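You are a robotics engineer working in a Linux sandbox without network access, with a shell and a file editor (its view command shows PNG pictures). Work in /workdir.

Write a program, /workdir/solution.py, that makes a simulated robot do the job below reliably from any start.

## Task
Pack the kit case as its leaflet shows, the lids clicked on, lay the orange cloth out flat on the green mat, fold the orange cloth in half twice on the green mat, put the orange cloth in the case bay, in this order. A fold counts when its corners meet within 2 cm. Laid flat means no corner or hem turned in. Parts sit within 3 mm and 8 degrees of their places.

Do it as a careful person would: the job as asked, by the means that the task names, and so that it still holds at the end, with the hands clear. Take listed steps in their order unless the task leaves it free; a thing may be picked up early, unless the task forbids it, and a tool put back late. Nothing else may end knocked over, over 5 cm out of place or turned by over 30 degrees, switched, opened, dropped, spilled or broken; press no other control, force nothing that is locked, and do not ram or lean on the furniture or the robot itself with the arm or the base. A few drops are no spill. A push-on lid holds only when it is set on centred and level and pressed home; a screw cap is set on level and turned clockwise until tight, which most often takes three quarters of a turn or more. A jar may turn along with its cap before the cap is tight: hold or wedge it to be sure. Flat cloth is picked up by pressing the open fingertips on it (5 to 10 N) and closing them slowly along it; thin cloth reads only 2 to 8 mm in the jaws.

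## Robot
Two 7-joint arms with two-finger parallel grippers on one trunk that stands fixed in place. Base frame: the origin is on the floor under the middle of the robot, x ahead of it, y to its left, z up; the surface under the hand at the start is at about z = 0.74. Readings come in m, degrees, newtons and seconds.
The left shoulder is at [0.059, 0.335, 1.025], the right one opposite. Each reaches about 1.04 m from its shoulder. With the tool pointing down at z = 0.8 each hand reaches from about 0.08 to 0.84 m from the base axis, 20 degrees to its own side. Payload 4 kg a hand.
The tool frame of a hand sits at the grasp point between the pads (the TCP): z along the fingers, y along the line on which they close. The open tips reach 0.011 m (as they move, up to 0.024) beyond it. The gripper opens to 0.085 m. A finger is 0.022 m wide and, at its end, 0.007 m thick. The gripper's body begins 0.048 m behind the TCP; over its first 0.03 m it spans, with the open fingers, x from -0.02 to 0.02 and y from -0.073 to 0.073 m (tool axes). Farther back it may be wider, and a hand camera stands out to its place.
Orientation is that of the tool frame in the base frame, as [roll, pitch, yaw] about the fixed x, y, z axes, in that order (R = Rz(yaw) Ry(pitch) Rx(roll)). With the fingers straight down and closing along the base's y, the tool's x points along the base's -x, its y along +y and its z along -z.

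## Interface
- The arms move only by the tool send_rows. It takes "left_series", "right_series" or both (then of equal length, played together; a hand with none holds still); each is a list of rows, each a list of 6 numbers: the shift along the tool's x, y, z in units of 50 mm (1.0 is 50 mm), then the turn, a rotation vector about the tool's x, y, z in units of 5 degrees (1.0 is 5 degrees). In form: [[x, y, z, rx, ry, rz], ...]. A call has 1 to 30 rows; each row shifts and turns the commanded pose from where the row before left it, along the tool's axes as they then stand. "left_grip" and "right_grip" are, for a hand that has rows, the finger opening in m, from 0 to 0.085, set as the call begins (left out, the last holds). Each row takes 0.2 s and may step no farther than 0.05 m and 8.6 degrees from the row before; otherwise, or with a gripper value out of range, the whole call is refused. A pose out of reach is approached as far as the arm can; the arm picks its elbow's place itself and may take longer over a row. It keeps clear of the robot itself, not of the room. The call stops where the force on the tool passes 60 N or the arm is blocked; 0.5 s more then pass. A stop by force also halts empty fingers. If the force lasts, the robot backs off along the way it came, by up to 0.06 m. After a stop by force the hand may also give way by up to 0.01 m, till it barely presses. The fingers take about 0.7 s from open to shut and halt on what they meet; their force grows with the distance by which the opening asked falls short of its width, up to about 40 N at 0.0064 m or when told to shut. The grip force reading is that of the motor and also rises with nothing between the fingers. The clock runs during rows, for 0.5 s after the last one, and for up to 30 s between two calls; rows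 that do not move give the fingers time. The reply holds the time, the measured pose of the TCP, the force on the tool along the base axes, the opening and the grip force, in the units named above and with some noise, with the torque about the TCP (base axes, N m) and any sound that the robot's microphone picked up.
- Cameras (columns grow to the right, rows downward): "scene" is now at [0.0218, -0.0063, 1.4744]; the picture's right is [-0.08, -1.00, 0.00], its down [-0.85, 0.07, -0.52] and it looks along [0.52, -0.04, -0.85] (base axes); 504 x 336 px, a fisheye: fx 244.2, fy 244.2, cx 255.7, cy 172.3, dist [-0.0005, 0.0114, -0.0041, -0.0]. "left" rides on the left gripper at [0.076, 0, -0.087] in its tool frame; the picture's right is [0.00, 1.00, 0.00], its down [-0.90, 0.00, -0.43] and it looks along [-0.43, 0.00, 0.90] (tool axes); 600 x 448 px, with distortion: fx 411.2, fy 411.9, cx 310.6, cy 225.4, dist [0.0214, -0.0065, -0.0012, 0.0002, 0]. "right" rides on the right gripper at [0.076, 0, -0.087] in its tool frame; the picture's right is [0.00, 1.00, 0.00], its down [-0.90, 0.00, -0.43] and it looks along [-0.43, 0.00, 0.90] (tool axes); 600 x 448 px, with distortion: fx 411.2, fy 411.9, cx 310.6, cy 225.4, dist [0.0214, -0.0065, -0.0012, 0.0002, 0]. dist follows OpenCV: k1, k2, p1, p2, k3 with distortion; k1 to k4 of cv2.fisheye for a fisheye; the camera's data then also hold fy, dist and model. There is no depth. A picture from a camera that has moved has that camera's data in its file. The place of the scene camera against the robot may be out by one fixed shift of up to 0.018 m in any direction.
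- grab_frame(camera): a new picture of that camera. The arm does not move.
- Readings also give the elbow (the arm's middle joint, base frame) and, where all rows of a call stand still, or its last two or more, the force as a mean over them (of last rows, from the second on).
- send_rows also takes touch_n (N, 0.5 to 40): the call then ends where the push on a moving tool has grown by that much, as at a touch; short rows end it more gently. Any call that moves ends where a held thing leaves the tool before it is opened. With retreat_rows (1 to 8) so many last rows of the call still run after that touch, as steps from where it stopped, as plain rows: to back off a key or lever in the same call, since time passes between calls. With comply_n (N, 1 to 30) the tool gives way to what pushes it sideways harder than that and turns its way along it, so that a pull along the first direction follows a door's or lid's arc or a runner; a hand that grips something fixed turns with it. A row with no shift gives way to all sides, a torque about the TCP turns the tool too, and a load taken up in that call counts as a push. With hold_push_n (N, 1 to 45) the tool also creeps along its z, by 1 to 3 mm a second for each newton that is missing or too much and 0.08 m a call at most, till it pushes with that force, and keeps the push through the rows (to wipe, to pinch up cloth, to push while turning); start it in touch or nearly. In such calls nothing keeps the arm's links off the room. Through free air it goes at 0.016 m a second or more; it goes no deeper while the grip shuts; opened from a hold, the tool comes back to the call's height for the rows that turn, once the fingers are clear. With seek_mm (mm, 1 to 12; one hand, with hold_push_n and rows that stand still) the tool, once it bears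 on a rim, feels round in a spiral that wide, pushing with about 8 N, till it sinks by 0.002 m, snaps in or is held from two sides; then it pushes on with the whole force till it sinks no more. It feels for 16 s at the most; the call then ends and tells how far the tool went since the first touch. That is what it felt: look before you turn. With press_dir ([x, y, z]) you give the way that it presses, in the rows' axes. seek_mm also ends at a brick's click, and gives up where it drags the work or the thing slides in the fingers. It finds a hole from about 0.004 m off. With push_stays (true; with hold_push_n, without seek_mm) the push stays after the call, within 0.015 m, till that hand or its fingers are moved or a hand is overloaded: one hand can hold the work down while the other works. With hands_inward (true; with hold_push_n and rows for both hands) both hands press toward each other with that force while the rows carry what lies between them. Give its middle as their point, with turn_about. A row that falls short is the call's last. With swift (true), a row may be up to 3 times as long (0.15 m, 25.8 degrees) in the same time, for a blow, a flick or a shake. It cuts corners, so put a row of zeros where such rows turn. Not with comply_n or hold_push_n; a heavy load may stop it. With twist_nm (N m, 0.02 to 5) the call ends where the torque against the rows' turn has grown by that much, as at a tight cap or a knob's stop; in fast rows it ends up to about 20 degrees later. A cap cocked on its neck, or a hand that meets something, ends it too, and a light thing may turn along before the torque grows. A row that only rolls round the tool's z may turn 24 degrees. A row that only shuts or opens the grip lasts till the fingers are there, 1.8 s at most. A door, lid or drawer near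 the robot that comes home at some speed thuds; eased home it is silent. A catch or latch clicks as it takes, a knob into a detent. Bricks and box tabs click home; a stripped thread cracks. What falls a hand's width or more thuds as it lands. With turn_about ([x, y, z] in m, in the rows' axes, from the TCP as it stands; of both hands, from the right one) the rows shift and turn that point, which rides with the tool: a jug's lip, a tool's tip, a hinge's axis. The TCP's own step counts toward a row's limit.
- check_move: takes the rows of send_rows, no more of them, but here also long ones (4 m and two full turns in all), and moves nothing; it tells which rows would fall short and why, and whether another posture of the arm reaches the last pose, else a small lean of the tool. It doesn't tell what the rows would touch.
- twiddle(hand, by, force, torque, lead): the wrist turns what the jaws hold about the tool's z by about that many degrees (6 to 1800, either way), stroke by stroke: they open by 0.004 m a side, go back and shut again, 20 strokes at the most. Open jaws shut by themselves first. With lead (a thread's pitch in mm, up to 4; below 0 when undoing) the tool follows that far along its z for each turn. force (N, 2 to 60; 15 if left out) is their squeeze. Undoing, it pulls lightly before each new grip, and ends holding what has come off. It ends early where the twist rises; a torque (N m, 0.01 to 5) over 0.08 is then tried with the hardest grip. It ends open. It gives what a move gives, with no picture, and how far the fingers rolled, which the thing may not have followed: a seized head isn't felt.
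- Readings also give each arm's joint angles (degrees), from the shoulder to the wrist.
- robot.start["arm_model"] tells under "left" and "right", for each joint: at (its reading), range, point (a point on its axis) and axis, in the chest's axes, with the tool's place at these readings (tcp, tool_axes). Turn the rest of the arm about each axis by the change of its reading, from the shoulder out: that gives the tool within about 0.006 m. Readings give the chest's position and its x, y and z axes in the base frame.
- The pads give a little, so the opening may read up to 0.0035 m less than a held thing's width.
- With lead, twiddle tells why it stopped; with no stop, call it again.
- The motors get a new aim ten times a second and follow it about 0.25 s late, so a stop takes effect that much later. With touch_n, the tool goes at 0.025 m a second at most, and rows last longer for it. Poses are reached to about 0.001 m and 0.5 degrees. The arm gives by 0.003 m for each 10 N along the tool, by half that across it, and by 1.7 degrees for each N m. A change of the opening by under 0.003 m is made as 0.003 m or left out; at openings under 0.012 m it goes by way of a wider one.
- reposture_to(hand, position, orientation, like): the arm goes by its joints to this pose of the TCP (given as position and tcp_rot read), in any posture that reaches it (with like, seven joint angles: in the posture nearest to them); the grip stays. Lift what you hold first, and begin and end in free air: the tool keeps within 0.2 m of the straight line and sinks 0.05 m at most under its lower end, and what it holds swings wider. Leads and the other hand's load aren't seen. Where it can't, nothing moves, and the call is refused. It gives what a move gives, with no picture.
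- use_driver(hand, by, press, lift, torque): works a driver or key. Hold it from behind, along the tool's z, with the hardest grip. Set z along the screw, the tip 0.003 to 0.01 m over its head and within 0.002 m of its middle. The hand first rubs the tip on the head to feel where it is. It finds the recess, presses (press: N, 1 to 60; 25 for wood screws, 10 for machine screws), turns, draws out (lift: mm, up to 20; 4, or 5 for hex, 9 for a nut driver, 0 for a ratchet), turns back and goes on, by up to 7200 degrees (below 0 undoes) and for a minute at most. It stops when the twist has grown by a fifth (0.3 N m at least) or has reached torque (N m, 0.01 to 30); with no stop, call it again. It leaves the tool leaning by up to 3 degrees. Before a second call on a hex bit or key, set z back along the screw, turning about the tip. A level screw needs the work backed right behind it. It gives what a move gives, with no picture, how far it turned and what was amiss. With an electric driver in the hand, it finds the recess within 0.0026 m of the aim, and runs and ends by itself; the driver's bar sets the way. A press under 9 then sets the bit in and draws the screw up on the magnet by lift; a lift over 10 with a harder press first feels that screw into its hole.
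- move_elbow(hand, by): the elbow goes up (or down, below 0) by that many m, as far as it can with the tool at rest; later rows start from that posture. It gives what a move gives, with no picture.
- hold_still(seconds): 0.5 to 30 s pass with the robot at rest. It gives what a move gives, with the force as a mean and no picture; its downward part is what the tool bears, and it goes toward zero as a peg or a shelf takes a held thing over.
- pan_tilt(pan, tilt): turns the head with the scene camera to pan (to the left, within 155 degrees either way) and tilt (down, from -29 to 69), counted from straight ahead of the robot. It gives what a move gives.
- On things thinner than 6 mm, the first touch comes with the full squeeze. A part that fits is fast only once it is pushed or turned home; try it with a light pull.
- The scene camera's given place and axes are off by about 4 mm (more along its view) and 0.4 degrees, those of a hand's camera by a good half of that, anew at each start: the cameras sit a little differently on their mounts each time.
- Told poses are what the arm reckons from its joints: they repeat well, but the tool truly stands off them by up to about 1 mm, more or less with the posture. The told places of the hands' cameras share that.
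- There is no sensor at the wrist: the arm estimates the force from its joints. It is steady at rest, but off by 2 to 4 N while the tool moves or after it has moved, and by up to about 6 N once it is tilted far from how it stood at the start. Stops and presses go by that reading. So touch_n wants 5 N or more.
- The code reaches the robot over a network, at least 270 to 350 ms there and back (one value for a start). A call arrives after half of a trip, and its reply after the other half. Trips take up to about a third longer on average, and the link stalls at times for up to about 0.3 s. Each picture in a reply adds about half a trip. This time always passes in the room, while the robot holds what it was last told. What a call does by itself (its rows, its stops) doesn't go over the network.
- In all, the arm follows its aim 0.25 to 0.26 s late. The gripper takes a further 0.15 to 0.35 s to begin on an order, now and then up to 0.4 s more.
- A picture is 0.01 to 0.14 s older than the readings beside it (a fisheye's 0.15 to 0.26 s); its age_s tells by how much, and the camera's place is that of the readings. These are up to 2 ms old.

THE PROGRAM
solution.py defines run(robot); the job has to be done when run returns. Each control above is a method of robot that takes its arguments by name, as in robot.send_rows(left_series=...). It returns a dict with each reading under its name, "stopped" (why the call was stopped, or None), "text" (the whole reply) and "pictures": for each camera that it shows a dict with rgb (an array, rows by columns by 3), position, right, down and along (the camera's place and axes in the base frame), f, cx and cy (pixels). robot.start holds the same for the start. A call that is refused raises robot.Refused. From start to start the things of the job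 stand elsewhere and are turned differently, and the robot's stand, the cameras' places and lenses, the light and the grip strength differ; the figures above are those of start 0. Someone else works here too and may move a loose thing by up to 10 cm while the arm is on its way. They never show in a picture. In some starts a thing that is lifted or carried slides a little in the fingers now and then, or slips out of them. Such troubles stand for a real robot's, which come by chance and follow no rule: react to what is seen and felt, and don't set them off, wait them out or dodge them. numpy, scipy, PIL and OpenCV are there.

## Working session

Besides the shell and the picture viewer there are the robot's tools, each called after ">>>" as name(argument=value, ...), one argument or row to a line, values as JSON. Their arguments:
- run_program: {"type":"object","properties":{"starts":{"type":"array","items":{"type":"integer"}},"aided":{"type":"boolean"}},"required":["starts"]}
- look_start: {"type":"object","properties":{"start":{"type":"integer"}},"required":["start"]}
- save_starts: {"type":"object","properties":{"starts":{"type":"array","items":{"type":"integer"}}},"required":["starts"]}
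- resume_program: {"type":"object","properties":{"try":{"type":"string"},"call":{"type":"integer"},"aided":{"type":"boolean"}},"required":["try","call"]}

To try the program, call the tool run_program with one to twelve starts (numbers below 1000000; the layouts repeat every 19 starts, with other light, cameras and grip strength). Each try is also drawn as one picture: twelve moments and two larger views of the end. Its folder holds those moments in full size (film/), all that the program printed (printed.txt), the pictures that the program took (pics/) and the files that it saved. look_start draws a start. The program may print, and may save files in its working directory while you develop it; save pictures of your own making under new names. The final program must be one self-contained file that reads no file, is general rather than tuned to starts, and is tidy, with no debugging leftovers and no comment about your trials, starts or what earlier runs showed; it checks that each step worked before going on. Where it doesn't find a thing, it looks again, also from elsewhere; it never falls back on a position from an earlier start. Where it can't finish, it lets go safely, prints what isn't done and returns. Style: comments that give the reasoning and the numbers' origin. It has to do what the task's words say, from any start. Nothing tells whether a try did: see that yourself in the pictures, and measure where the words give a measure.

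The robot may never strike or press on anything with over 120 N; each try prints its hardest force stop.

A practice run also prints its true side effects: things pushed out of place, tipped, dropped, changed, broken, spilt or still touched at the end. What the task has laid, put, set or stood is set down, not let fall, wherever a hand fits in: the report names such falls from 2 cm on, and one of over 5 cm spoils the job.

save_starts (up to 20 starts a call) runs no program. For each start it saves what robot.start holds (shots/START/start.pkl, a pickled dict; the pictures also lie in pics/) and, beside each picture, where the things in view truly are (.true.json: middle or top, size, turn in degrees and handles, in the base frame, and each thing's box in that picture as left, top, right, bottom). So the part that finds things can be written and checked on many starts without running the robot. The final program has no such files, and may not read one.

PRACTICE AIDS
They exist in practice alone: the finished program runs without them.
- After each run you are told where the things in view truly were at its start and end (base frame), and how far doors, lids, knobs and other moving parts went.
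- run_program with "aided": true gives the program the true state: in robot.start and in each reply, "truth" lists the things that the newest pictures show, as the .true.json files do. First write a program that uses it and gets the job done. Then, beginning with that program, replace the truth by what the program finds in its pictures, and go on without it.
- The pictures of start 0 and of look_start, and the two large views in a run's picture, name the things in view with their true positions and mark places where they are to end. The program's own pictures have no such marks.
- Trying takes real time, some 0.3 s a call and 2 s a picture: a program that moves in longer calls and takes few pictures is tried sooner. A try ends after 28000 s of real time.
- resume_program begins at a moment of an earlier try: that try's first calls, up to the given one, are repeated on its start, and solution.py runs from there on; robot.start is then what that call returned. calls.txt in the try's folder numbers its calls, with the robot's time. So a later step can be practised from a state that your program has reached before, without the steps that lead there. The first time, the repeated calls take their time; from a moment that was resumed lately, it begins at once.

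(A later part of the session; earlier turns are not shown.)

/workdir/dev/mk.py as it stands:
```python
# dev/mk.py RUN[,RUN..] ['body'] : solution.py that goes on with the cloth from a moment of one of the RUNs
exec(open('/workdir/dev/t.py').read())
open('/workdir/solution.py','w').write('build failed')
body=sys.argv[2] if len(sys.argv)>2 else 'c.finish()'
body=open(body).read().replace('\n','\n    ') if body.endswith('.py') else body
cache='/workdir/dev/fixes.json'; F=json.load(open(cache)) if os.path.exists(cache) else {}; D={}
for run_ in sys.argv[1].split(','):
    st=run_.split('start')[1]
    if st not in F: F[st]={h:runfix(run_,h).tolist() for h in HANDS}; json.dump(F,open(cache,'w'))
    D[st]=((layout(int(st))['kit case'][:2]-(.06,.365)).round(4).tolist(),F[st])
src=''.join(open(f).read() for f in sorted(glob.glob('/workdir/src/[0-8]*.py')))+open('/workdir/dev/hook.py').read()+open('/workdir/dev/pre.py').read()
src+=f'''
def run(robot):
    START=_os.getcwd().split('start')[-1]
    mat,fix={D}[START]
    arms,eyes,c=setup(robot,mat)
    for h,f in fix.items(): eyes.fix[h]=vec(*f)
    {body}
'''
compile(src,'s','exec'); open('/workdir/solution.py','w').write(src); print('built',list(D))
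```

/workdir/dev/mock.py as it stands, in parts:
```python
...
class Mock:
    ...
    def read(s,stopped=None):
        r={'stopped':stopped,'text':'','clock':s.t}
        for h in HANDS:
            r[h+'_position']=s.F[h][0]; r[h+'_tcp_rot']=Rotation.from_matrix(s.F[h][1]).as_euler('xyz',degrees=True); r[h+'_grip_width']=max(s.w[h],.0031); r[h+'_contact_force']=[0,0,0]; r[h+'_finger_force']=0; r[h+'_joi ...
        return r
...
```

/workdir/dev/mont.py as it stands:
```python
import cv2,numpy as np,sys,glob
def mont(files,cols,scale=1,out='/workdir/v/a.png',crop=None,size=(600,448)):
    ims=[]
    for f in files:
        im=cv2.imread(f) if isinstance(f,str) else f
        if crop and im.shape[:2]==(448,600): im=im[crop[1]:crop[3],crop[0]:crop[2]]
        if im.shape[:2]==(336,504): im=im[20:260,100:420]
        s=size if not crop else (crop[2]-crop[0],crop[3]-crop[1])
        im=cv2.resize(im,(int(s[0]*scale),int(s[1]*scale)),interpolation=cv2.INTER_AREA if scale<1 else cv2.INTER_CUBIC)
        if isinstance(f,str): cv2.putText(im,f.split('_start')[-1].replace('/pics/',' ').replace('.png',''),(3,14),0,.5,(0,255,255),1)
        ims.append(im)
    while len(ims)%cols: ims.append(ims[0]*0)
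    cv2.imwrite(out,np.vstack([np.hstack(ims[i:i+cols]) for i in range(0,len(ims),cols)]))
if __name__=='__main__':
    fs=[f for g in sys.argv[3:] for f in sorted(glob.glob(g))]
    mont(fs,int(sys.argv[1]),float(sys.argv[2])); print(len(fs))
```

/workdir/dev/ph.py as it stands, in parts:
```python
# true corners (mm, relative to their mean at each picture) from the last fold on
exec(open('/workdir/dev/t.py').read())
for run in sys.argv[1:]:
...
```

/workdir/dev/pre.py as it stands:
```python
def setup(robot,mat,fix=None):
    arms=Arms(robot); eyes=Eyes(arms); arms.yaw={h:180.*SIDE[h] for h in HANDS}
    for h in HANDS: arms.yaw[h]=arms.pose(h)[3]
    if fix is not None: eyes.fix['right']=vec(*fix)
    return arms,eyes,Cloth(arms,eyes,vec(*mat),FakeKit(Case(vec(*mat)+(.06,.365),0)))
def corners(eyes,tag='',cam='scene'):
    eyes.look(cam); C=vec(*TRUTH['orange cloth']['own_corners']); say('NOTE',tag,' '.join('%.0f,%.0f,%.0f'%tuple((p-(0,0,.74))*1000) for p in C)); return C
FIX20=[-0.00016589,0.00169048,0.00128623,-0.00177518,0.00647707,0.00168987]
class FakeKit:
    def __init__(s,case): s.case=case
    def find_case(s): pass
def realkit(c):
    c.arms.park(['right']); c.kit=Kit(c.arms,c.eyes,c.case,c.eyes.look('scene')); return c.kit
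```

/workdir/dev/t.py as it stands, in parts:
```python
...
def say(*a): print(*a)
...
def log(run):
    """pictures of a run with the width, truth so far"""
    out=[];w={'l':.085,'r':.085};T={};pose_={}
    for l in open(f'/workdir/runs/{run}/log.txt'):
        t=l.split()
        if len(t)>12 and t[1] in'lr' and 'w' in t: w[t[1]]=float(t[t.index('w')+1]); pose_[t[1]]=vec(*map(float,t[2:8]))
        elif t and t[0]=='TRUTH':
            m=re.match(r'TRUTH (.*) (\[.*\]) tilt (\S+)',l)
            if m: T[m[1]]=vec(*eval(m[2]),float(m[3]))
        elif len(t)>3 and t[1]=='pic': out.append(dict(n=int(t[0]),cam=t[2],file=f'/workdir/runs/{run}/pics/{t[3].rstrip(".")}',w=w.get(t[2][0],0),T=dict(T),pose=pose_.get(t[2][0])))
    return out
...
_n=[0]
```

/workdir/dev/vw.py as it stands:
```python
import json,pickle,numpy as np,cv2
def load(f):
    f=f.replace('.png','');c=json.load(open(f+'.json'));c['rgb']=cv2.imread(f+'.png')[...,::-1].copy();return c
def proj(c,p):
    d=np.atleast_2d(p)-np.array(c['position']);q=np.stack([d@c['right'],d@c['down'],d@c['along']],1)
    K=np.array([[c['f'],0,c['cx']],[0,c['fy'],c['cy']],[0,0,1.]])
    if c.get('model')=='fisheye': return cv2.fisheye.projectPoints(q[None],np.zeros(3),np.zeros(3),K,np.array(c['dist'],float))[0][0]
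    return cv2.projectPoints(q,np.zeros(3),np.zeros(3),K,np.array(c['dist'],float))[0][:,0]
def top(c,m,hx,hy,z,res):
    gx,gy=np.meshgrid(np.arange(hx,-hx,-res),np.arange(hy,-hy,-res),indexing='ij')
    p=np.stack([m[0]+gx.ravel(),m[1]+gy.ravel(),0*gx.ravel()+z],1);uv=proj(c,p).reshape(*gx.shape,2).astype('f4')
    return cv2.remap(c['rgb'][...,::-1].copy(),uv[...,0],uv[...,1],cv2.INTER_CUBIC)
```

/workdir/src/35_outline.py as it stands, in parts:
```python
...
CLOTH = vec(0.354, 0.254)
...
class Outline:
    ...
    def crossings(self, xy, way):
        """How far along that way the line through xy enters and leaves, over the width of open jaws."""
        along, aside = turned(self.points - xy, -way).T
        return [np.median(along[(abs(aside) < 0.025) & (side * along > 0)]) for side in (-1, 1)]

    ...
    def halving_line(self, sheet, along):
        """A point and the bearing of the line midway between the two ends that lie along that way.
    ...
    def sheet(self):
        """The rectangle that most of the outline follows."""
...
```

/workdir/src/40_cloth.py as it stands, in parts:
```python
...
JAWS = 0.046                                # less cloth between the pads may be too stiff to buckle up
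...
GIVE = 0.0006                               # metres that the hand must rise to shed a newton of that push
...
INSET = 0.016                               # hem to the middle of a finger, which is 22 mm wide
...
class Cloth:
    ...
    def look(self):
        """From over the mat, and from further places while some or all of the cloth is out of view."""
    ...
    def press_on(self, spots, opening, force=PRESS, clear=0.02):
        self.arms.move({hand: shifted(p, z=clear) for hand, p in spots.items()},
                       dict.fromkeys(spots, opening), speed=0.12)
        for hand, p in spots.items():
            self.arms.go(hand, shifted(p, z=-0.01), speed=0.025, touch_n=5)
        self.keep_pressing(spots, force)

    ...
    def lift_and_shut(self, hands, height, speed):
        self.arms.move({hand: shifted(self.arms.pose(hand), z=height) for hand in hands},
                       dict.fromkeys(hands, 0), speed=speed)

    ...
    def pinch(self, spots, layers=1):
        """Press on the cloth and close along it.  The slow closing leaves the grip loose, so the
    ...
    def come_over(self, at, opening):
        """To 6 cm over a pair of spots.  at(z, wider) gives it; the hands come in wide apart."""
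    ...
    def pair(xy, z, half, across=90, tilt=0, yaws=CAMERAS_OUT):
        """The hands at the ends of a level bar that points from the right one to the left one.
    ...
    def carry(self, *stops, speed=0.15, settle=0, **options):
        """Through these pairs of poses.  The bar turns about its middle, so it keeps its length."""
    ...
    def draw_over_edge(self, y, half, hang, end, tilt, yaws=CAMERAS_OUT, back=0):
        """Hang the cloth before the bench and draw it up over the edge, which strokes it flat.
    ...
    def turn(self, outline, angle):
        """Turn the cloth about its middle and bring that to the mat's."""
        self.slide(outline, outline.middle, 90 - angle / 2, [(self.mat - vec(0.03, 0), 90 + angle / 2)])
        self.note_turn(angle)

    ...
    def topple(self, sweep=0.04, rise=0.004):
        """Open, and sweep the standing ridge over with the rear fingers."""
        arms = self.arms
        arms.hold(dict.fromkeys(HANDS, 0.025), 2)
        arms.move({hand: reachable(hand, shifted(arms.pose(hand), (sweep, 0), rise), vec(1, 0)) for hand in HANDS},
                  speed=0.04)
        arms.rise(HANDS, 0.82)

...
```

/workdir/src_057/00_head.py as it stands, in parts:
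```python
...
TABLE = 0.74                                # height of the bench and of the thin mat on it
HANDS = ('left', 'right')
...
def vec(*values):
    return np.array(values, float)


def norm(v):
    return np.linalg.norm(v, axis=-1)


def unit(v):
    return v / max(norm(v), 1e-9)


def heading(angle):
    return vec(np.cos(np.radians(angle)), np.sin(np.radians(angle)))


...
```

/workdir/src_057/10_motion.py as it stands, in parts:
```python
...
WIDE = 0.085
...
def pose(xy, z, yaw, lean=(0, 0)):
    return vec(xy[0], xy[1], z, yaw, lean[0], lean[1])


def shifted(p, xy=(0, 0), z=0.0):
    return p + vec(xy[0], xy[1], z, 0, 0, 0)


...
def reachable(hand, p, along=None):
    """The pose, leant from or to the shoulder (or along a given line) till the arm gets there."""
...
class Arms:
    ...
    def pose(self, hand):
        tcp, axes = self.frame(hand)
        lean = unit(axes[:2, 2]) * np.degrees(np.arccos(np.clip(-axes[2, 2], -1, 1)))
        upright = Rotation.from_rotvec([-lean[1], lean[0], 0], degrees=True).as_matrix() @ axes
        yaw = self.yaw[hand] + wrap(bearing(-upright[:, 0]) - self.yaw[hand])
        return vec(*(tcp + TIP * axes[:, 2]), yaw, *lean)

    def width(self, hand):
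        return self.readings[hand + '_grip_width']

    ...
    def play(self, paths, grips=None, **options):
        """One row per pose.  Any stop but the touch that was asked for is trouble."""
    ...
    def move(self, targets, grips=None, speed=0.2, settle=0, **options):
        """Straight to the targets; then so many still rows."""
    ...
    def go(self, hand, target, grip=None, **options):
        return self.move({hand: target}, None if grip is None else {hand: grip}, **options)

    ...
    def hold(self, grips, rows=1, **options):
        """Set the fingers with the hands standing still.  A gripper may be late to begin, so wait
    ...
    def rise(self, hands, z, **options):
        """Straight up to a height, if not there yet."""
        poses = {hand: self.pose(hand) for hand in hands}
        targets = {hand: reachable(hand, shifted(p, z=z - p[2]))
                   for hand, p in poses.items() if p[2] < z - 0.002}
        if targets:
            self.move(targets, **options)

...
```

```bash
cd /workdir; cat > dev/f1.py <<'E'
# flat state before the last fold 1: shear, side lengths; corner mismatch after it (along the hem, across)
exec(open('/workdir/dev/t.py').read())
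for run in sorted(glob.glob(f'/workdir/runs/{sys.argv[1]}_*')):
    C=None; S=[]; G=None
    for l in open(run+'/log.txt'):
        w=l.split()
        if len(w)>3 and w[1]=='pic' and '[[' in l: C=np.array(eval(l[l.index('[['):l.index(']]')+2]))*1000
        if w and w[0]=='GRIP': G=l[5:].strip()
        if w and w[0]=='SHEET': S.append((float(w[1]),C,G))
    for (a,A,_),(b,B,G),(c,D,_) in zip(S,S[1:],S[2:]+S[-1:]):
        if a>.95 and .47<b<.54:
            u=unit((A[3]-A[0]+A[2]-A[1])[:2]); v=unit((A[1]-A[0]+A[2]-A[3])[:2]); out=[]
            for X in(B,D):
                h=unit((X[1]-X[0]+X[2]-X[3])[:2]); n=vec(-h[1],h[0]); out.append(' '.join('(%3.0f,%3.0f)'%((X[i]-X[j])[:2]@h,(X[i]-X[j])[:2]@n) for i,j in((0,3),(1,2))))
            print(run[-12:],'shear %5.1f mm'%(u@v*351),'sides',[int(norm(A[i]-A[i-1])) for i in range(4)],'z',(A[:,2]-740).astype(int),'->',*out,G)
E
python dev/f1.py 059; python dev/f1.py 047;  python dev/f1.py 042
```

```text
059_start100 shear   9.0 mm sides [354, 252, 346, 253] z [1 8 1 3] -> ( -3, -1) ( -6,-10) ( -4,  0) ( -6,-10) [0.0029, 0.0029]
059_start101 shear  -2.1 mm sides [355, 253, 354, 255] z [1 1 1 1] -> ( -2, -1) ( -4,  2) ( -1, -1) ( -3,  1) [0.0088, 0.0029]
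059_start103 shear   7.7 mm sides [351, 250, 351, 253] z [1 1 2 1] -> ( -2, -2) ( -2,  3) ( -1, -1) ( -3,  2) [0.0056, 0.0024]
059_start105 shear   7.3 mm sides [342, 255, 352, 255] z [1 1 7 1] -> ( -5, -2) ( -3, -2) ( -3,  0) ( -3, -2) [0.0028, 0.0028]
059_start106 shear   2.9 mm sides [347, 252, 351, 252] z [1 1 2 1] -> ( -2, -2) ( -1, -3) ( -1, -1) ( -2, -2) [0.0024, 0.0088]
059_start108 shear  -1.9 mm sides [353, 250, 352, 254] z [2 1 1 1] -> ( -1,  1) ( -1, -2) ( -1,  1) ( -2, -2) [0.0024, 0.0024]
059_start109 shear  -0.8 mm sides [353, 256, 352, 256] z [1 1 1 1] -> ( -2, -2) ( -2,  0) ( -2, -1) ( -3,  0) [0.0023, 0.0023]
059_start111 shear  11.1 mm sides [346, 258, 351, 245] z [ 2  1  6 20] -> (  5,  1) (  7, 16) (  6,  1) (  7, 16) [0.0023, 0.0056]
/059_start96 shear   6.9 mm sides [353, 253, 331, 254] z [1 5 5 1] -> ( -7,  2) ( -7, -3) ( -7,  2) ( -8, -3) [0.0023, 0.0085]
/059_start97 shear  -0.9 mm sides [355, 249, 352, 255] z [1 9 1 4] -> ( -0, -1) ( -0, -1) ( -0, -1) (  1, -0) [0.0022, 0.0022]
/059_start98 shear  11.7 mm sides [345, 256, 334, 252] z [2 1 1 1] -> (-17, -3) (-17, 10) (-17, -3) (-17, 12) [0.0064, 0.0024]
/059_start99 shear  -3.9 mm sides [353, 254, 347, 249] z [1 4 4 1] -> (-10, -3) ( -2,  5) (-11, -2) ( -1,  5) [0.0029, 0.0024]
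/047_start78 shear   3.0 mm sides [352, 251, 344, 252] z [3 1 7 2] -> (-13,-15) (-12,  2) (-13,-15) (-12,  2) [0.0024, 0.002]
/047_start81 shear   2.2 mm sides [353, 248, 350, 253] z [1 3 1 4] -> ( -3,  1) (-28, 34) ( -1,  0) (-21, 39) [0.0026, 0.0026]
/047_start82 shear   2.1 mm sides [353, 251, 353, 254] z [1 2 1 1] -> ( -2,  9) ( -3,  3) ( -2,  2) (-17,  5) [0.0024, 0.0029]
/047_start83 shear  10.1 mm sides [355, 246, 347, 255] z [1 1 1 4] -> ( -3,  2) (-10,  3) ( -1,  0) ( -9,  2) [0.0028, 0.0028]
/047_start84 shear   1.3 mm sides [348, 257, 344, 253] z [2 1 1 2] -> (  2,  4) (  5,  1) (  2, -3) (  8, -0) [0.0024, 0.002]
/047_start85 shear   7.2 mm sides [353, 250, 346, 254] z [ 5 14  1  1] -> (  9, 12) (  7, 31) (  6, 15) ( 13, 34) [0.0028, 0.0024]
/047_start86 shear  12.0 mm sides [352, 247, 346, 253] z [1 8 1 1] -> ( -6,  7) ( -7,  7) (-18,  8) (  2, 11) [0.0025, 0.0025]
/047_start87 shear   3.1 mm sides [352, 249, 350, 252] z [1 1 4 1] -> ( -9, 62) (-35, 12) (-11, 62) (-33, 19) [0.0024, 0.0024]
/047_start91 shear   5.6 mm sides [354, 255, 353, 254] z [1 1 1 1] -> (  3,  3) ( -1,  4) ( -1,  0) (-11,  8) [0.0022, 0.0025]
/047_start93 shear  -3.6 mm sides [346, 249, 353, 252] z [6 3 2 1] -> (  0,  0) ( -4, -8) (  2,  4) ( 17, -1) [0.0023, 0.0023]
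/042_start57 shear   1.4 mm sides [353, 255, 355, 256] z [1 1 1 4] -> ( -2, -2) ( -3,  7) (-12,  1) ( -1, -2) [0.0022, 0.0022]
/042_start58 shear   0.3 mm sides [351, 252, 353, 254] z [1 1 1 1] -> (  2,  4) (  0,  7) (-13,  3) (  1, -1) [0.0023, 0.0023]
/042_start60 shear   4.0 mm sides [354, 257, 354, 255] z [1 3 1 1] -> ( -8, -4) ( -7, -3) ( 22, -5) ( -4, -1) [0.0027, 0.0027]
/042_start61 shear  -5.3 mm sides [349, 248, 336, 253] z [1 1 7 1] -> (-16, -2) (-20,-18) (-18, -9) ( 40,-12) [0.003, 0.0022]
/042_start63 shear   0.6 mm sides [354, 256, 354, 255] z [1 1 1 1] -> ( -3,  9) ( -3,  4) (  5,  4) (-11, -1) [0.0025, 0.0025]
/042_start65 shear  -1.6 mm sides [351, 253, 349, 250] z [1 1 1 1] -> ( -1, 11) ( -2,  4) ( -3,  2) ( -6,  1) [0.0023, 0.0023]
/042_start67 shear  11.9 mm sides [344, 248, 351, 251] z [15  1  3  4] -> ( -8,-25) ( -8, -4) ( -8,-25) ( -8, -4) [0.0027, 0.0023]
/042_start68 shear   5.8 mm sides [350, 242, 336, 255] z [ 6 23  1  1] -> ( -7, -4) (-15, -3) ( -9, -6) ( -8,-16) [0.0028, 0.0028]
/042_start69 shear  -3.3 mm sides [356, 251, 351, 255] z [ 1  1 10  2] -> ( -2, -6) ( -6, -9) (-27,-102) (-33,-117) [0.0027, 0.0027]
/042_start71 shear   2.2 mm sides [352, 255, 351, 255] z [ 1  3  3 10] -> ( -7, -2) ( -4, -4) ( -1,-11) ( -6,  3) [0.0028, 0.0028]
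/042_start73 shear   2.2 mm sides [353, 254, 354, 255] z [2 1 5 2] -> ( -4, -6) ( -4, -2) ( -9,  3) (-34,-17) [0.0026, 0.0026]
```

```bash
cd /workdir
cat > dev/ops.py <<'E'
ORD=[None]
def state():
    o=c.look(); s=o.sheet(); say('SHEET', round(o.area / CLOTH.prod(), 3), s.xy.round(4), round(s.yaw, 1), s.size.round(4), round(s.flaw, 4)); return o,s
def note(tag,cam='left'):
    if cam: eyes.look(cam)
    C=vec(*TRUTH['orange cloth']['own_corners'])*1000
    if ORD[0] is None: say('NOTE',tag,C.round().tolist()); return C/1000
    C=C[ORD[0]]; m=C[1:3].mean(0)
    say('NOTE',_n[0],'%-12s'%tag,'at %.0f %.0f %.0f'%tuple(m),' | '.join('%3.0f %3.0f %3.0f'%tuple(p-m) for p in C),'top %.0f'%(TRUTH['orange cloth']['top_z']*1000-740),'spread %.0f'%norm(C[:,None]-C).max()); return C/1000
def order():
    C=vec(*TRUTH['orange cloth']['own_corners']); L=lambda i:min((0,1),key=lambda k:0) 
    near=list(np.argsort(C[:,0])[:2]); far=list(np.argsort(C[:,0])[2:]); top=lambda i:i in TOP[0]
    ORD[0]=sorted(near,key=lambda i:not top(i))+sorted(far,key=top)
TOP=[(0,1)]
def lay(xy,half,across,tilt,hang,aside,back,notes=False):
    c.carry(c.pair(xy,TABLE+hang+.03,half,across,tilt))
    if notes: note('hang')
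    at=c.draw_over_edge(mat[1]+aside,half,hang,hang+.03,tilt,back=back); c.carry(at(hang+.03,.755),speed=.08,settle=1)
    if notes: note('laid')
    c.topple()
def L(x,y,z,lean=(0,0),yaw=270): return reachable('left',pose((x,y),z,yaw,lean),vec(1,0))
def R(x,y,z,lean=(0,0)): return reachable('right',pose((x,y),z,-270,lean),vec(1,0))
def hem(C): return C[1:3,0].min(),C[1:3,1].mean()
def off():
    arms.rise(HANDS,.80,speed=.1)
def view(tag):
    C=vec(*TRUTH['orange cloth']['own_corners']); x,y=hem(C[ORD[0]])
    arms.move({'left':L(x+.06,y+.02,.80,(0,-15)),'right':R(x+.06,y-.2,.84,(0,6))},{'left':WIDE},speed=.2); return note(tag)
def fences(C,push=.015):
    x,y=hem(C); P=lambda x,z:{'left':L(x-.007,y-.013,z,(0,-3)),'right':R(x-.007,y-.158,z,(0,6))}
    arms.move(P(x-.008,.79),dict.fromkeys(HANDS,0)); arms.move(P(x-.008,.7422),speed=.08,settle=1); arms.move(P(x+push,.7422),speed=.025,settle=1); note('fences in'); off(); return view('fences')
def sidepin(C,push=.014):
    x,y=hem(C); F=lambda x,z:L(x-.007,y-.013,z,(0,-3))
    arms.go('left',F(x-.008,.79),0); c.press_on({'right':R(x+.068,y-.158,TABLE-.004,(0,6))},.07,7)
    arms.go('left',F(x-.008,.7422),speed=.08,settle=1); arms.go('left',F(x+push,.7422),speed=.025,settle=1); note('sidepin in'); off(); return view('sidepin')
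def nosestop(C,push=.016):
    x,y=hem(C); F=lambda x,z:L(x-.007,y-.010,z,(0,-20)); S=lambda x,z:R(x+.007,y-.022,z,(0,32))
    arms.move({'left':F(x-.008,.80),'right':S(x+.138,.80)},dict.fromkeys(HANDS,0))
    arms.move({'left':F(x-.008,.745),'right':S(x+.138,.747)},speed=.08,settle=1)
    arms.move({'left':F(x+push,.745),'right':S(x+.128,.747)},speed=.025,settle=1); note('nosestop in'); off(); return view('nosestop')
def iron(C,d=.110):
    x,y=hem(C); arms.go('left',L(x+d,y-.015,.79,yaw=180),0); c.press_on({'left':L(x+d,y-.015,TABLE+.004,yaw=180)},0,18); off(); return view('iron')
def stroke(C):
    x,y=hem(C); x+=.112; arms.go('left',L(x,y-.018,.79),0); c.press_on({'left':L(x,y-.018,TABLE+.004)},0,7)
    for w in(.02,.04,.06): arms.play({'left':[shifted(arms.pose('left'),(-.005*k,0)) for k in(1,2,2)]},{'left':w},hold_push_n=7)
    note('stroke in'); off(); return view('stroke')
def attempt(op,C,*a):
    try: return op(C,*a)
    except Trouble as t:
        say('NOTE op failed',op.__name__,str(t)[:90])
        for _ in range(2):
            with contextlib.suppress(Trouble): off()
        return view('failed')
E
cat dev/ops.py > dev/z11.py; cat >> dev/z11.py <<'E'
globals()['MAX_REAL']=1300
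o,s=state(); xy,across=o.halving_line(s,s.yaw); half=CLOTH[1]/2-INSET
C=vec(*TRUTH['orange cloth']['own_corners']); TOP[0]=tuple(np.argsort(C[:,0])[:2])
c.pinch(c.come_over(lambda z, wider: c.pair(xy, z, half + wider, across, 0), JAWS),1); lay(xy,half,across,0,CLOTH[0]/2,.03,35)
o,s=state(); c.turn(o,-(s.yaw%180)); o,s=state(); order()
xy,across=o.halving_line(s,s.yaw); lo,hi=o.crossings(xy,across); lo+=.015; hi-=.0125
xy=xy+(lo+hi)/2*heading(across); half=(hi-lo)/2; tilt=(15,4); note('flat',None)
spots=c.come_over(lambda z, wider: c.pair(xy, z, half + wider, across, tilt), JAWS)
c.press_on(spots,JAWS,12); arms.hold(dict.fromkeys(HANDS,.022),2,hold_push_n=12); note('stage 1')
arms.move({h:shifted(arms.pose(h),z=GIVE*12+.004) for h in HANDS},speed=.02,settle=1); note('relieved'); arms.hold(dict.fromkeys(HANDS,0),2); say('GRIP',[arms.width(h) for h in HANDS]); c.lift_and_shut(HANDS,.02,.05); note('pinched')
lay(xy,half,across,tilt,CLOTH[1]/2,.07,0,True)
C=view('F2')
for op in(fences,nosestop,sidepin,iron,stroke): C=attempt(op,C)
E
python dev/mk.py 047_start87 dev/z11.py; sed -n 1,60p dev/mock.py
```

```text
built ['87']
exec(open('/workdir/dev/t.py').read())
class FakeKit:
    def __init__(s,case): s.case=case
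    def find_case(s): pass
class Mock:
    class Refused(Exception): pass
    def __init__(s,verbose=False):
        s.F={h:tool_frame(Arms.rest(h)) for h in HANDS}; s.w={h:.085 for h in HANDS}; s.t=0; s.n=0; s.start=s.read(); s.verbose=verbose; s.paths=[]; s.span=.35
    def read(s,stopped=None):
        r={'stopped':stopped,'text':'','clock':s.t}
        for h in HANDS:
            r[h+'_position']=s.F[h][0]; r[h+'_tcp_rot']=Rotation.from_matrix(s.F[h][1]).as_euler('xyz',degrees=True); r[h+'_grip_width']=max(s.w[h],.0031); r[h+'_contact_force']=[0,0,0]; r[h+'_finger_force']=0; r[h+'_joint angles']=[0]*7
        return r
    def send_rows(s,**a):
        s.n+=1; stopped=None; N=max(len(a.get(h+'_series',[])) for h in HANDS); assert 1<=N<=30
        for h in HANDS:
            if h+'_grip' in a: s.w[h]=a[h+'_grip']; assert h+'_series' in a
        for k in range(N):
            for h in HANDS:
                if h+'_series' not in a: continue
                r=np.array(a[h+'_series'][k]); assert norm(r[:3])<=1 and norm(r[3:])*5<=8.6,(h,r)
                p,R=s.F[h]; s.F[h]=(p+R@r[:3]*.05,R@Rotation.from_rotvec(r[3:]*5,degrees=True).as_matrix())
                if 'touch_n' in a and (s.F[h][0]+TIP*s.F[h][1][:,2])[2]<.7415: stopped='as much as was asked'
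            if 'touch_n' in a and len([h for h in HANDS if h+'_series' in a])==2 and norm(s.F['left'][0]-s.F['right'][0])>s.span: stopped='as much as was asked'; s.span=.2
            s.t+=.2; s.paths.append(dict(s.F))
            if stopped: break
        s.t+=.85
        return s.read(stopped)
def fake(mat,verbose=True):
    m=Mock(); arms=Arms(m); arms.yaw={h:180.*SIDE[h] for h in HANDS}; eyes=Eyes(arms); eyes.look=lambda c:None
    play=arms.play
    def p(paths,*a,**k):
        r=play(paths,*a,**k)
        if verbose and len(next(iter(paths.values())))>2: print(m.n,round(m.t),len(next(iter(paths.values()))),*[h[0]+' %.3f %.3f %.3f %.0f %.0f %.0f'%tuple(arms.pose(h))+' r%.0f'%yaw_room(h,arms.pose(h)) for h in paths],k or '')
        return r
    arms.play=p
    return m,Cloth(arms,eyes,vec(*mat),FakeKit(Case(vec(*mat)+(.06,.365),0)))
if __name__=='__main__':
    mat=vec(*eval(sys.argv[1])); m,c=fake(mat); e=c.edge
    cs={'left':Corner(mat+(.03,.06),-60,.9,0),'right':Corner(mat+(.1,-.06),110,.9,0)}
    class O:
        def corners(s): return list(cs.values())
    c.outline=lambda *a:O(); m.span=.23
    O.middle=mat-(.03,0); O.points=O.middle+rectangle(CLOTH); O.chord=lambda s,xy,w:(0.005,.09)
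    c.spread(dict(cs)); print('turn'); c.turn(O(),-100); c.turn(O(),100); print('drape'); c.drape(O(),25)
    O.halving_line=lambda s,sheet,along:(sheet.xy,along+90)
    if len(sys.argv)>2:
        S=Sheet(vec(c.edge+.215,mat[1]+.01),1.,CLOTH,0); print('f1'); c.fold_once(O(),S)
        print('f2'); c.fold_again(O(),Sheet(vec(c.edge+.18,mat[1]+.05),bearing(mat)+25,vec(.253,.1755),0)); print('stow'); c.stow(Sheet(vec(c.edge+.15,mat[1]+.06),-89,CLOTH/2,0)); c.put_down()
```

```bash
cd /workdir; ls; cat dev/z11.py; wc -l solution.py src/*.py
```

```text
__pycache__
dev
pics
runs
shots
solution.py
src
src_042
src_047
src_057
src_old_ctx5
src_old_ctx6
start0
v
ORD=[None]
def state():
    o=c.look(); s=o.sheet(); say('SHEET', round(o.area / CLOTH.prod(), 3), s.xy.round(4), round(s.yaw, 1), s.size.round(4), round(s.flaw, 4)); return o,s
def note(tag,cam='left'):
    if cam: eyes.look(cam)
    C=vec(*TRUTH['orange cloth']['own_corners'])*1000
    if ORD[0] is None: say('NOTE',tag,C.round().tolist()); return C/1000
    C=C[ORD[0]]; m=C[1:3].mean(0)
    say('NOTE',_n[0],'%-12s'%tag,'at %.0f %.0f %.0f'%tuple(m),' | '.join('%3.0f %3.0f %3.0f'%tuple(p-m) for p in C),'top %.0f'%(TRUTH['orange cloth']['top_z']*1000-740),'spread %.0f'%norm(C[:,None]-C).max()); return C/1000
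def order():
    C=vec(*TRUTH['orange cloth']['own_corners']); L=lambda i:min((0,1),key=lambda k:0) 
    near=list(np.argsort(C[:,0])[:2]); far=list(np.argsort(C[:,0])[2:]); top=lambda i:i in TOP[0]
    ORD[0]=sorted(near,key=lambda i:not top(i))+sorted(far,key=top)
TOP=[(0,1)]
def lay(xy,half,across,tilt,hang,aside,back,notes=False):
    c.carry(c.pair(xy,TABLE+hang+.03,half,across,tilt))
    if notes: note('hang')
    at=c.draw_over_edge(mat[1]+aside,half,hang,hang+.03,tilt,back=back); c.carry(at(hang+.03,.755),speed=.08,settle=1)
    if notes: note('laid')
    c.topple()
def L(x,y,z,lean=(0,0),yaw=270): return reachable('left',pose((x,y),z,yaw,lean),vec(1,0))
def R(x,y,z,lean=(0,0)): return reachable('right',pose((x,y),z,-270,lean),vec(1,0))
def hem(C): return C[1:3,0].min(),C[1:3,1].mean()
def off():
    arms.rise(HANDS,.80,speed=.1)
def view(tag):
    C=vec(*TRUTH['orange cloth']['own_corners']); x,y=hem(C[ORD[0]])
    arms.move({'left':L(x+.06,y+.02,.80,(0,-15)),'right':R(x+.06,y-.2,.84,(0,6))},{'left':WIDE},speed=.2); return note(tag)
def fences(C,push=.015):
    x,y=hem(C); P=lambda x,z:{'left':L(x-.007,y-.013,z,(0,-3)),'right':R(x-.007,y-.158,z,(0,6))}
    arms.move(P(x-.008,.79),dict.fromkeys(HANDS,0)); arms.move(P(x-.008,.7422),speed=.08,settle=1); arms.move(P(x+push,.7422),speed=.025,settle=1); note('fences in'); off(); return view('fences')
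def sidepin(C,push=.014):
    x,y=hem(C); F=lambda x,z:L(x-.007,y-.013,z,(0,-3))
    arms.go('left',F(x-.008,.79),0); c.press_on({'right':R(x+.068,y-.158,TABLE-.004,(0,6))},.07,7)
    arms.go('left',F(x-.008,.7422),speed=.08,settle=1); arms.go('left',F(x+push,.7422),speed=.025,settle=1); note('sidepin in'); off(); return view('sidepin')
def nosestop(C,push=.016):
    x,y=hem(C); F=lambda x,z:L(x-.007,y-.010,z,(0,-20)); S=lambda x,z:R(x+.007,y-.022,z,(0,32))
    arms.move({'left':F(x-.008,.80),'right':S(x+.138,.80)},dict.fromkeys(HANDS,0))
    arms.move({'left':F(x-.008,.745),'right':S(x+.138,.747)},speed=.08,settle=1)
    arms.move({'left':F(x+push,.745),'right':S(x+.128,.747)},speed=.025,settle=1); note('nosestop in'); off(); return view('nosestop')
def iron(C,d=.110):
    x,y=hem(C); arms.go('left',L(x+d,y-.015,.79,yaw=180),0); c.press_on({'left':L(x+d,y-.015,TABLE+.004,yaw=180)},0,18); off(); return view('iron')
def stroke(C):
    x,y=hem(C); x+=.112; arms.go('left',L(x,y-.018,.79),0); c.press_on({'left':L(x,y-.018,TABLE+.004)},0,7)
    for w in(.02,.04,.06): arms.play({'left':[shifted(arms.pose('left'),(-.005*k,0)) for k in(1,2,2)]},{'left':w},hold_push_n=7)
    note('stroke in'); off(); return view('stroke')
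def attempt(op,C,*a):
    try: return op(C,*a)
    except Trouble as t:
        say('NOTE op failed',op.__name__,str(t)[:90])
        for _ in range(2):
            with contextlib.suppress(Trouble): off()
        return view('failed')
globals()['MAX_REAL']=1300
o,s=state(); xy,across=o.halving_line(s,s.yaw); half=CLOTH[1]/2-INSET
C=vec(*TRUTH['orange cloth']['own_corners']); TOP[0]=tuple(np.argsort(C[:,0])[:2])
c.pinch(c.come_over(lambda z, wider: c.pair(xy, z, half + wider, across, 0), JAWS),1); lay(xy,half,across,0,CLOTH[0]/2,.03,35)
o,s=state(); c.turn(o,-(s.yaw%180)); o,s=state(); order()
xy,across=o.halving_line(s,s.yaw); lo,hi=o.crossings(xy,across); lo+=.015; hi-=.0125
xy=xy+(lo+hi)/2*heading(across); half=(hi-lo)/2; tilt=(15,4); note('flat',None)
spots=c.come_over(lambda z, wider: c.pair(xy, z, half + wider, across, tilt), JAWS)
c.press_on(spots,JAWS,12); arms.hold(dict.fromkeys(HANDS,.022),2,hold_push_n=12); note('stage 1')
arms.move({h:shifted(arms.pose(h),z=GIVE*12+.004) for h in HANDS},speed=.02,settle=1); note('relieved'); arms.hold(dict.fromkeys(HANDS,0),2); say('GRIP',[arms.width(h) for h in HANDS]); c.lift_and_shut(HANDS,.02,.05); note('pinched')
lay(xy,half,across,tilt,CLOTH[1]/2,.07,0,True)
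C=view('F2')
for op in(fences,nosestop,sidepin,iron,stroke): C=attempt(op,C)
  1796 solution.py
    63 src/00_head.py
   183 src/10_motion.py
   247 src/20_vision.py
   201 src/25_things.py
    75 src/28_eyes.py
   261 src/30_kit.py
   126 src/35_outline.py
   521 src/40_cloth.py
    30 src/90_main.py
  3503 total
```

```bash
cd /workdir; cat dev/ops.py; cat dev/hook.py
```

```text
ORD=[None]
def state():
    o=c.look(); s=o.sheet(); say('SHEET', round(o.area / CLOTH.prod(), 3), s.xy.round(4), round(s.yaw, 1), s.size.round(4), round(s.flaw, 4)); return o,s
def note(tag,cam='left'):
    if cam: eyes.look(cam)
    C=vec(*TRUTH['orange cloth']['own_corners'])*1000
    if ORD[0] is None: say('NOTE',tag,C.round().tolist()); return C/1000
    C=C[ORD[0]]; m=C[1:3].mean(0)
    say('NOTE',_n[0],'%-12s'%tag,'at %.0f %.0f %.0f'%tuple(m),' | '.join('%3.0f %3.0f %3.0f'%tuple(p-m) for p in C),'top %.0f'%(TRUTH['orange cloth']['top_z']*1000-740),'spread %.0f'%norm(C[:,None]-C).max()); return C/1000
def order():
    C=vec(*TRUTH['orange cloth']['own_corners']); L=lambda i:min((0,1),key=lambda k:0) 
    near=list(np.argsort(C[:,0])[:2]); far=list(np.argsort(C[:,0])[2:]); top=lambda i:i in TOP[0]
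    ORD[0]=sorted(near,key=lambda i:not top(i))+sorted(far,key=top)
TOP=[(0,1)]
def lay(xy,half,across,tilt,hang,aside,back,notes=False):
    c.carry(c.pair(xy,TABLE+hang+.03,half,across,tilt))
    if notes: note('hang')
    at=c.draw_over_edge(mat[1]+aside,half,hang,hang+.03,tilt,back=back); c.carry(at(hang+.03,.755),speed=.08,settle=1)
    if notes: note('laid')
    c.topple()
def L(x,y,z,lean=(0,0),yaw=270): return reachable('left',pose((x,y),z,yaw,lean),vec(1,0))
def R(x,y,z,lean=(0,0)): return reachable('right',pose((x,y),z,-270,lean),vec(1,0))
def hem(C): return C[1:3,0].min(),C[1:3,1].mean()
def off():
    arms.rise(HANDS,.80,speed=.1)
def view(tag):
    C=vec(*TRUTH['orange cloth']['own_corners']); x,y=hem(C[ORD[0]])
    arms.move({'left':L(x+.06,y+.02,.80,(0,-15)),'right':R(x+.06,y-.2,.84,(0,6))},{'left':WIDE},speed=.2); return note(tag)
def fences(C,push=.015):
    x,y=hem(C); P=lambda x,z:{'left':L(x-.007,y-.013,z,(0,-3)),'right':R(x-.007,y-.158,z,(0,6))}
    arms.move(P(x-.008,.79),dict.fromkeys(HANDS,0)); arms.move(P(x-.008,.7422),speed=.08,settle=1); arms.move(P(x+push,.7422),speed=.025,settle=1); note('fences in'); off(); return view('fences')
def sidepin(C,push=.014):
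    x,y=hem(C); F=lambda x,z:L(x-.007,y-.013,z,(0,-3))
    arms.go('left',F(x-.008,.79),0); c.press_on({'right':R(x+.068,y-.158,TABLE-.004,(0,6))},.07,7)
    arms.go('left',F(x-.008,.7422),speed=.08,settle=1); arms.go('left',F(x+push,.7422),speed=.025,settle=1); note('sidepin in'); off(); return view('sidepin')
def nosestop(C,push=.016):
    x,y=hem(C); F=lambda x,z:L(x-.007,y-.010,z,(0,-20)); S=lambda x,z:R(x+.007,y-.022,z,(0,32))
    arms.move({'left':F(x-.008,.80),'right':S(x+.138,.80)},dict.fromkeys(HANDS,0))
    arms.move({'left':F(x-.008,.745),'right':S(x+.138,.747)},speed=.08,settle=1)
    arms.move({'left':F(x+push,.745),'right':S(x+.128,.747)},speed=.025,settle=1); note('nosestop in'); off(); return view('nosestop')
def iron(C,d=.110):
    x,y=hem(C); arms.go('left',L(x+d,y-.015,.79,yaw=180),0); c.press_on({'left':L(x+d,y-.015,TABLE+.004,yaw=180)},0,18); off(); return view('iron')
def stroke(C):
    x,y=hem(C); x+=.112; arms.go('left',L(x,y-.018,.79),0); c.press_on({'left':L(x,y-.018,TABLE+.004)},0,7)
    for w in(.02,.04,.06): arms.play({'left':[shifted(arms.pose('left'),(-.005*k,0)) for k in(1,2,2)]},{'left':w},hold_push_n=7)
    note('stroke in'); off(); return view('stroke')
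def attempt(op,C,*a):
    try: return op(C,*a)
    except Trouble as t:
        say('NOTE op failed',op.__name__,str(t)[:90])
        for _ in range(2):
            with contextlib.suppress(Trouble): off()
        return view('failed')


# ---- development hook (never in the final program)
import time as _t
_out=open('log.txt','w',buffering=1); _t0=_t.time(); TRUTH={}; _n=[0]
_troubles=[0]; MAX_TROUBLES=7; MAX_REAL=3600
def say(*a):
    print(*a,file=_out)
    if a and a[0]=='TROUBLE':
        _troubles[0]+=1
        if _troubles[0]>=MAX_TROUBLES: raise SystemExit('too many troubles')
_KNOWN=['clock','chest position','chest axes','head pan, tilt']+[h+'_'+k for h in HANDS for k in['position','tcp_rot','contact_force','moment','grip_width','finger_force','joint angles','elbow','mean force']]+['stops so far']
import os as _os
_last=[None]
def _pic(): return max(_os.listdir('pics'))[:-4]
_call=Arms.call
def _logged(self,control,**a):
    try: r=_call(self,control,**a)
    except Trouble as e: say('REFUSED',e); raise
    _n[0]+=1
    if _t.time()-_t0>MAX_REAL: say('END','real time up'); raise SystemExit('time')
    for t in r.get('truth',[]) or []:
        o=TRUTH.get(t['name']); TRUTH[t['name']]=t
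        if 'tilt' in t and (not o or t['centre']!=o['centre'] and norm(vec(*t['centre'])-o['centre'])>.0015 or abs(t['tilt']-o['tilt'])>1) and any(k in t['name'] for k in('pot','pusher','kit case')): say('TRUTH',t['name'],t['centre'],'tilt',t['tilt'],'yaw',t['yaw'])
    if control=='grab_frame':
        t=TRUTH.get('orange cloth'); c=(t['own_corners'],t['lies_open'],t['top_z']) if t else (); say(_n[0],'pic',a['camera'],_pic(),*(c if c!=_last[0] else ())); _last[0]=c; return r
    extra=[l[:220] for l in r['text'].split('\n') if l.split(':')[0] not in _KNOWN and 'allow a turn' not in l]
    opt={k:v for k,v in a.items() if 'series' not in k and 'grip' not in k and k not in('position','orientation','like')}
    for h in HANDS:
        if h+'_series' in a or a.get('hand')==h:
            p=self.pose(h); say(_n[0],h[0],*['%.4f'%v for v in p[:3]],*['%.0f'%v for v in p[3:]],'F',*r[h+'_contact_force'],'w',r[h+'_grip_width'],r[h+'_finger_force'],'q',*[int(v) for v in r[h+'_joint angles']],'t',r['clock'],round(_t.time()-_t0),opt or '',extra or ''); extra=None
    return r
Arms.call=_logged
```

>>> resume_program(
  try="047_start87",
  call=262,
  aided=true,
)

```text
start 87: the program crashed; ended at 582 s after 14 calls; force stops 0; side effects: hk cloth is still touched; picture: runs/062_start87/film.png
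truly, at the start (base frame, m): red parts pot middle [0.528, 0.214, 0.761], turned 57.0 degrees; yellow parts pot middle [0.546, 0.348, 0.761], turned -93.0 degrees; blue parts pot middle [0.58, 0.284, 0.761], turned -90.0 degrees; dark pusher middle [0.566, 0.15, 0.768], turned 63.0 degrees; red pot lid middle [0.47, 0.31, 0.748], turned -169.0 degrees; yellow pot lid middle [0.526, 0.034, 0.748], turned 76.0 degrees; blue pot lid middle [0.473, 0.395, 0.748], turned -108.0 degrees; orange cloth middle [0.778, -0.089, 0.761], its own corners [[0.681, -0.073, 0.759], [0.744, -0.186, 0.742], [0.75, -0.146, 0.745], [0.816, 0.002, 0.741]], 22% lying open; green mat top [0.685, -0.115, 0.74], turned -90.0 degrees; case bay top [0.771, 0.25, 0.746], turned -90.0 degrees; kit case middle [0.745, 0.25, 0.755], turned -90.0 degrees; black lock pack middle [0.645, 0.52, 0.748], turned -86.0 degrees
truly, at the end (base frame, m): red parts pot middle [0.657, 0.335, 0.767], turned 59.0 degrees; yellow parts pot middle [0.657, 0.275, 0.767], turned -160.0 degrees; blue parts pot middle [0.657, 0.215, 0.767], turned -168.0 degrees; dark pusher middle [0.657, 0.159, 0.774], turned 12.0 degrees; red pot lid middle [0.657, 0.335, 0.79], turned -170.0 degrees; yellow pot lid middle [0.657, 0.275, 0.79], turned 75.0 degrees; blue pot lid middle [0.657, 0.215, 0.79], turned -108.0 degrees; orange cloth middle [0.659, -0.115, 0.743], its own corners [[0.5, -0.245, 0.741], [0.501, 0.006, 0.741], [0.818, 0.014, 0.744], [0.821, -0.24, 0.741]], 90% lying open; green mat top [0.685, -0.115, 0.74], turned -90.0 degrees; kit case middle [0.745, 0.251, 0.755], turned -90.0 degrees; clear case lid middle [0.8, -0.472, 0.751], turned -90.0 degrees; short divider middle [0.917, -0.472, 0.757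], turned -90.0 degrees
Traceback (most recent call last):
  File "solution.py", line 1786, in run
    c.pinch(c.come_over(lambda z, wider: c.pair(xy, z, half + wider, across, 0), JAWS),1); lay(xy,half,across,0,CLOTH[0]/2,.03,35)
    ~~~~~~~^^^^^^^^^^^^^^^^^^^^^^^^^^^^^^^^^^^^^^^^^^^^^^^^^^^^^^^^^^^^^^^^^^^^^^^^^^^^^^
  File "solution.py", line 1283, in pinch
    self.lift_and_shut(spots, 0.015, 0.05)
    ~~~~~~~~~~~~~~~~~~^^^^^^^^^^^^^^^^^^^^
  File "solution.py", line 1247, in lift_and_shut
    self.arms.move({hand: shifted(self.arms.pose(hand), z=height) for hand in hands},
    ~~~~~~~~~~~~~~^^^^^^^^^^^^^^^^^^^^^^^^^^^^^^^^^^^^^^^^^^^^^^^^^^^^^^^^^^^^^^^^^^^
  File "solution.py", line 192, in move
    return self.play(paths, grips, **options)
           ~~~~~~~~~^^^^^^^^^^^^^^^^^^^^^^^^^
  File "solution.py", line 180, in play
    raise Trouble(reply['stopped'])
<run_path>.Trouble: stopped in row 2 (right hand): the held thing left the tool; the commanded pose is now the measured one
```

```bash
cd /workdir; grep -h "NOTE\|GRIP\|SHEET" runs/062_start87/log.txt
```

```text
SHEET 1.005 [ 0.6578 -0.1141] 0.2 [0.354  0.2551] 0.0078
GRIP [0.0024, 0.0088]
```

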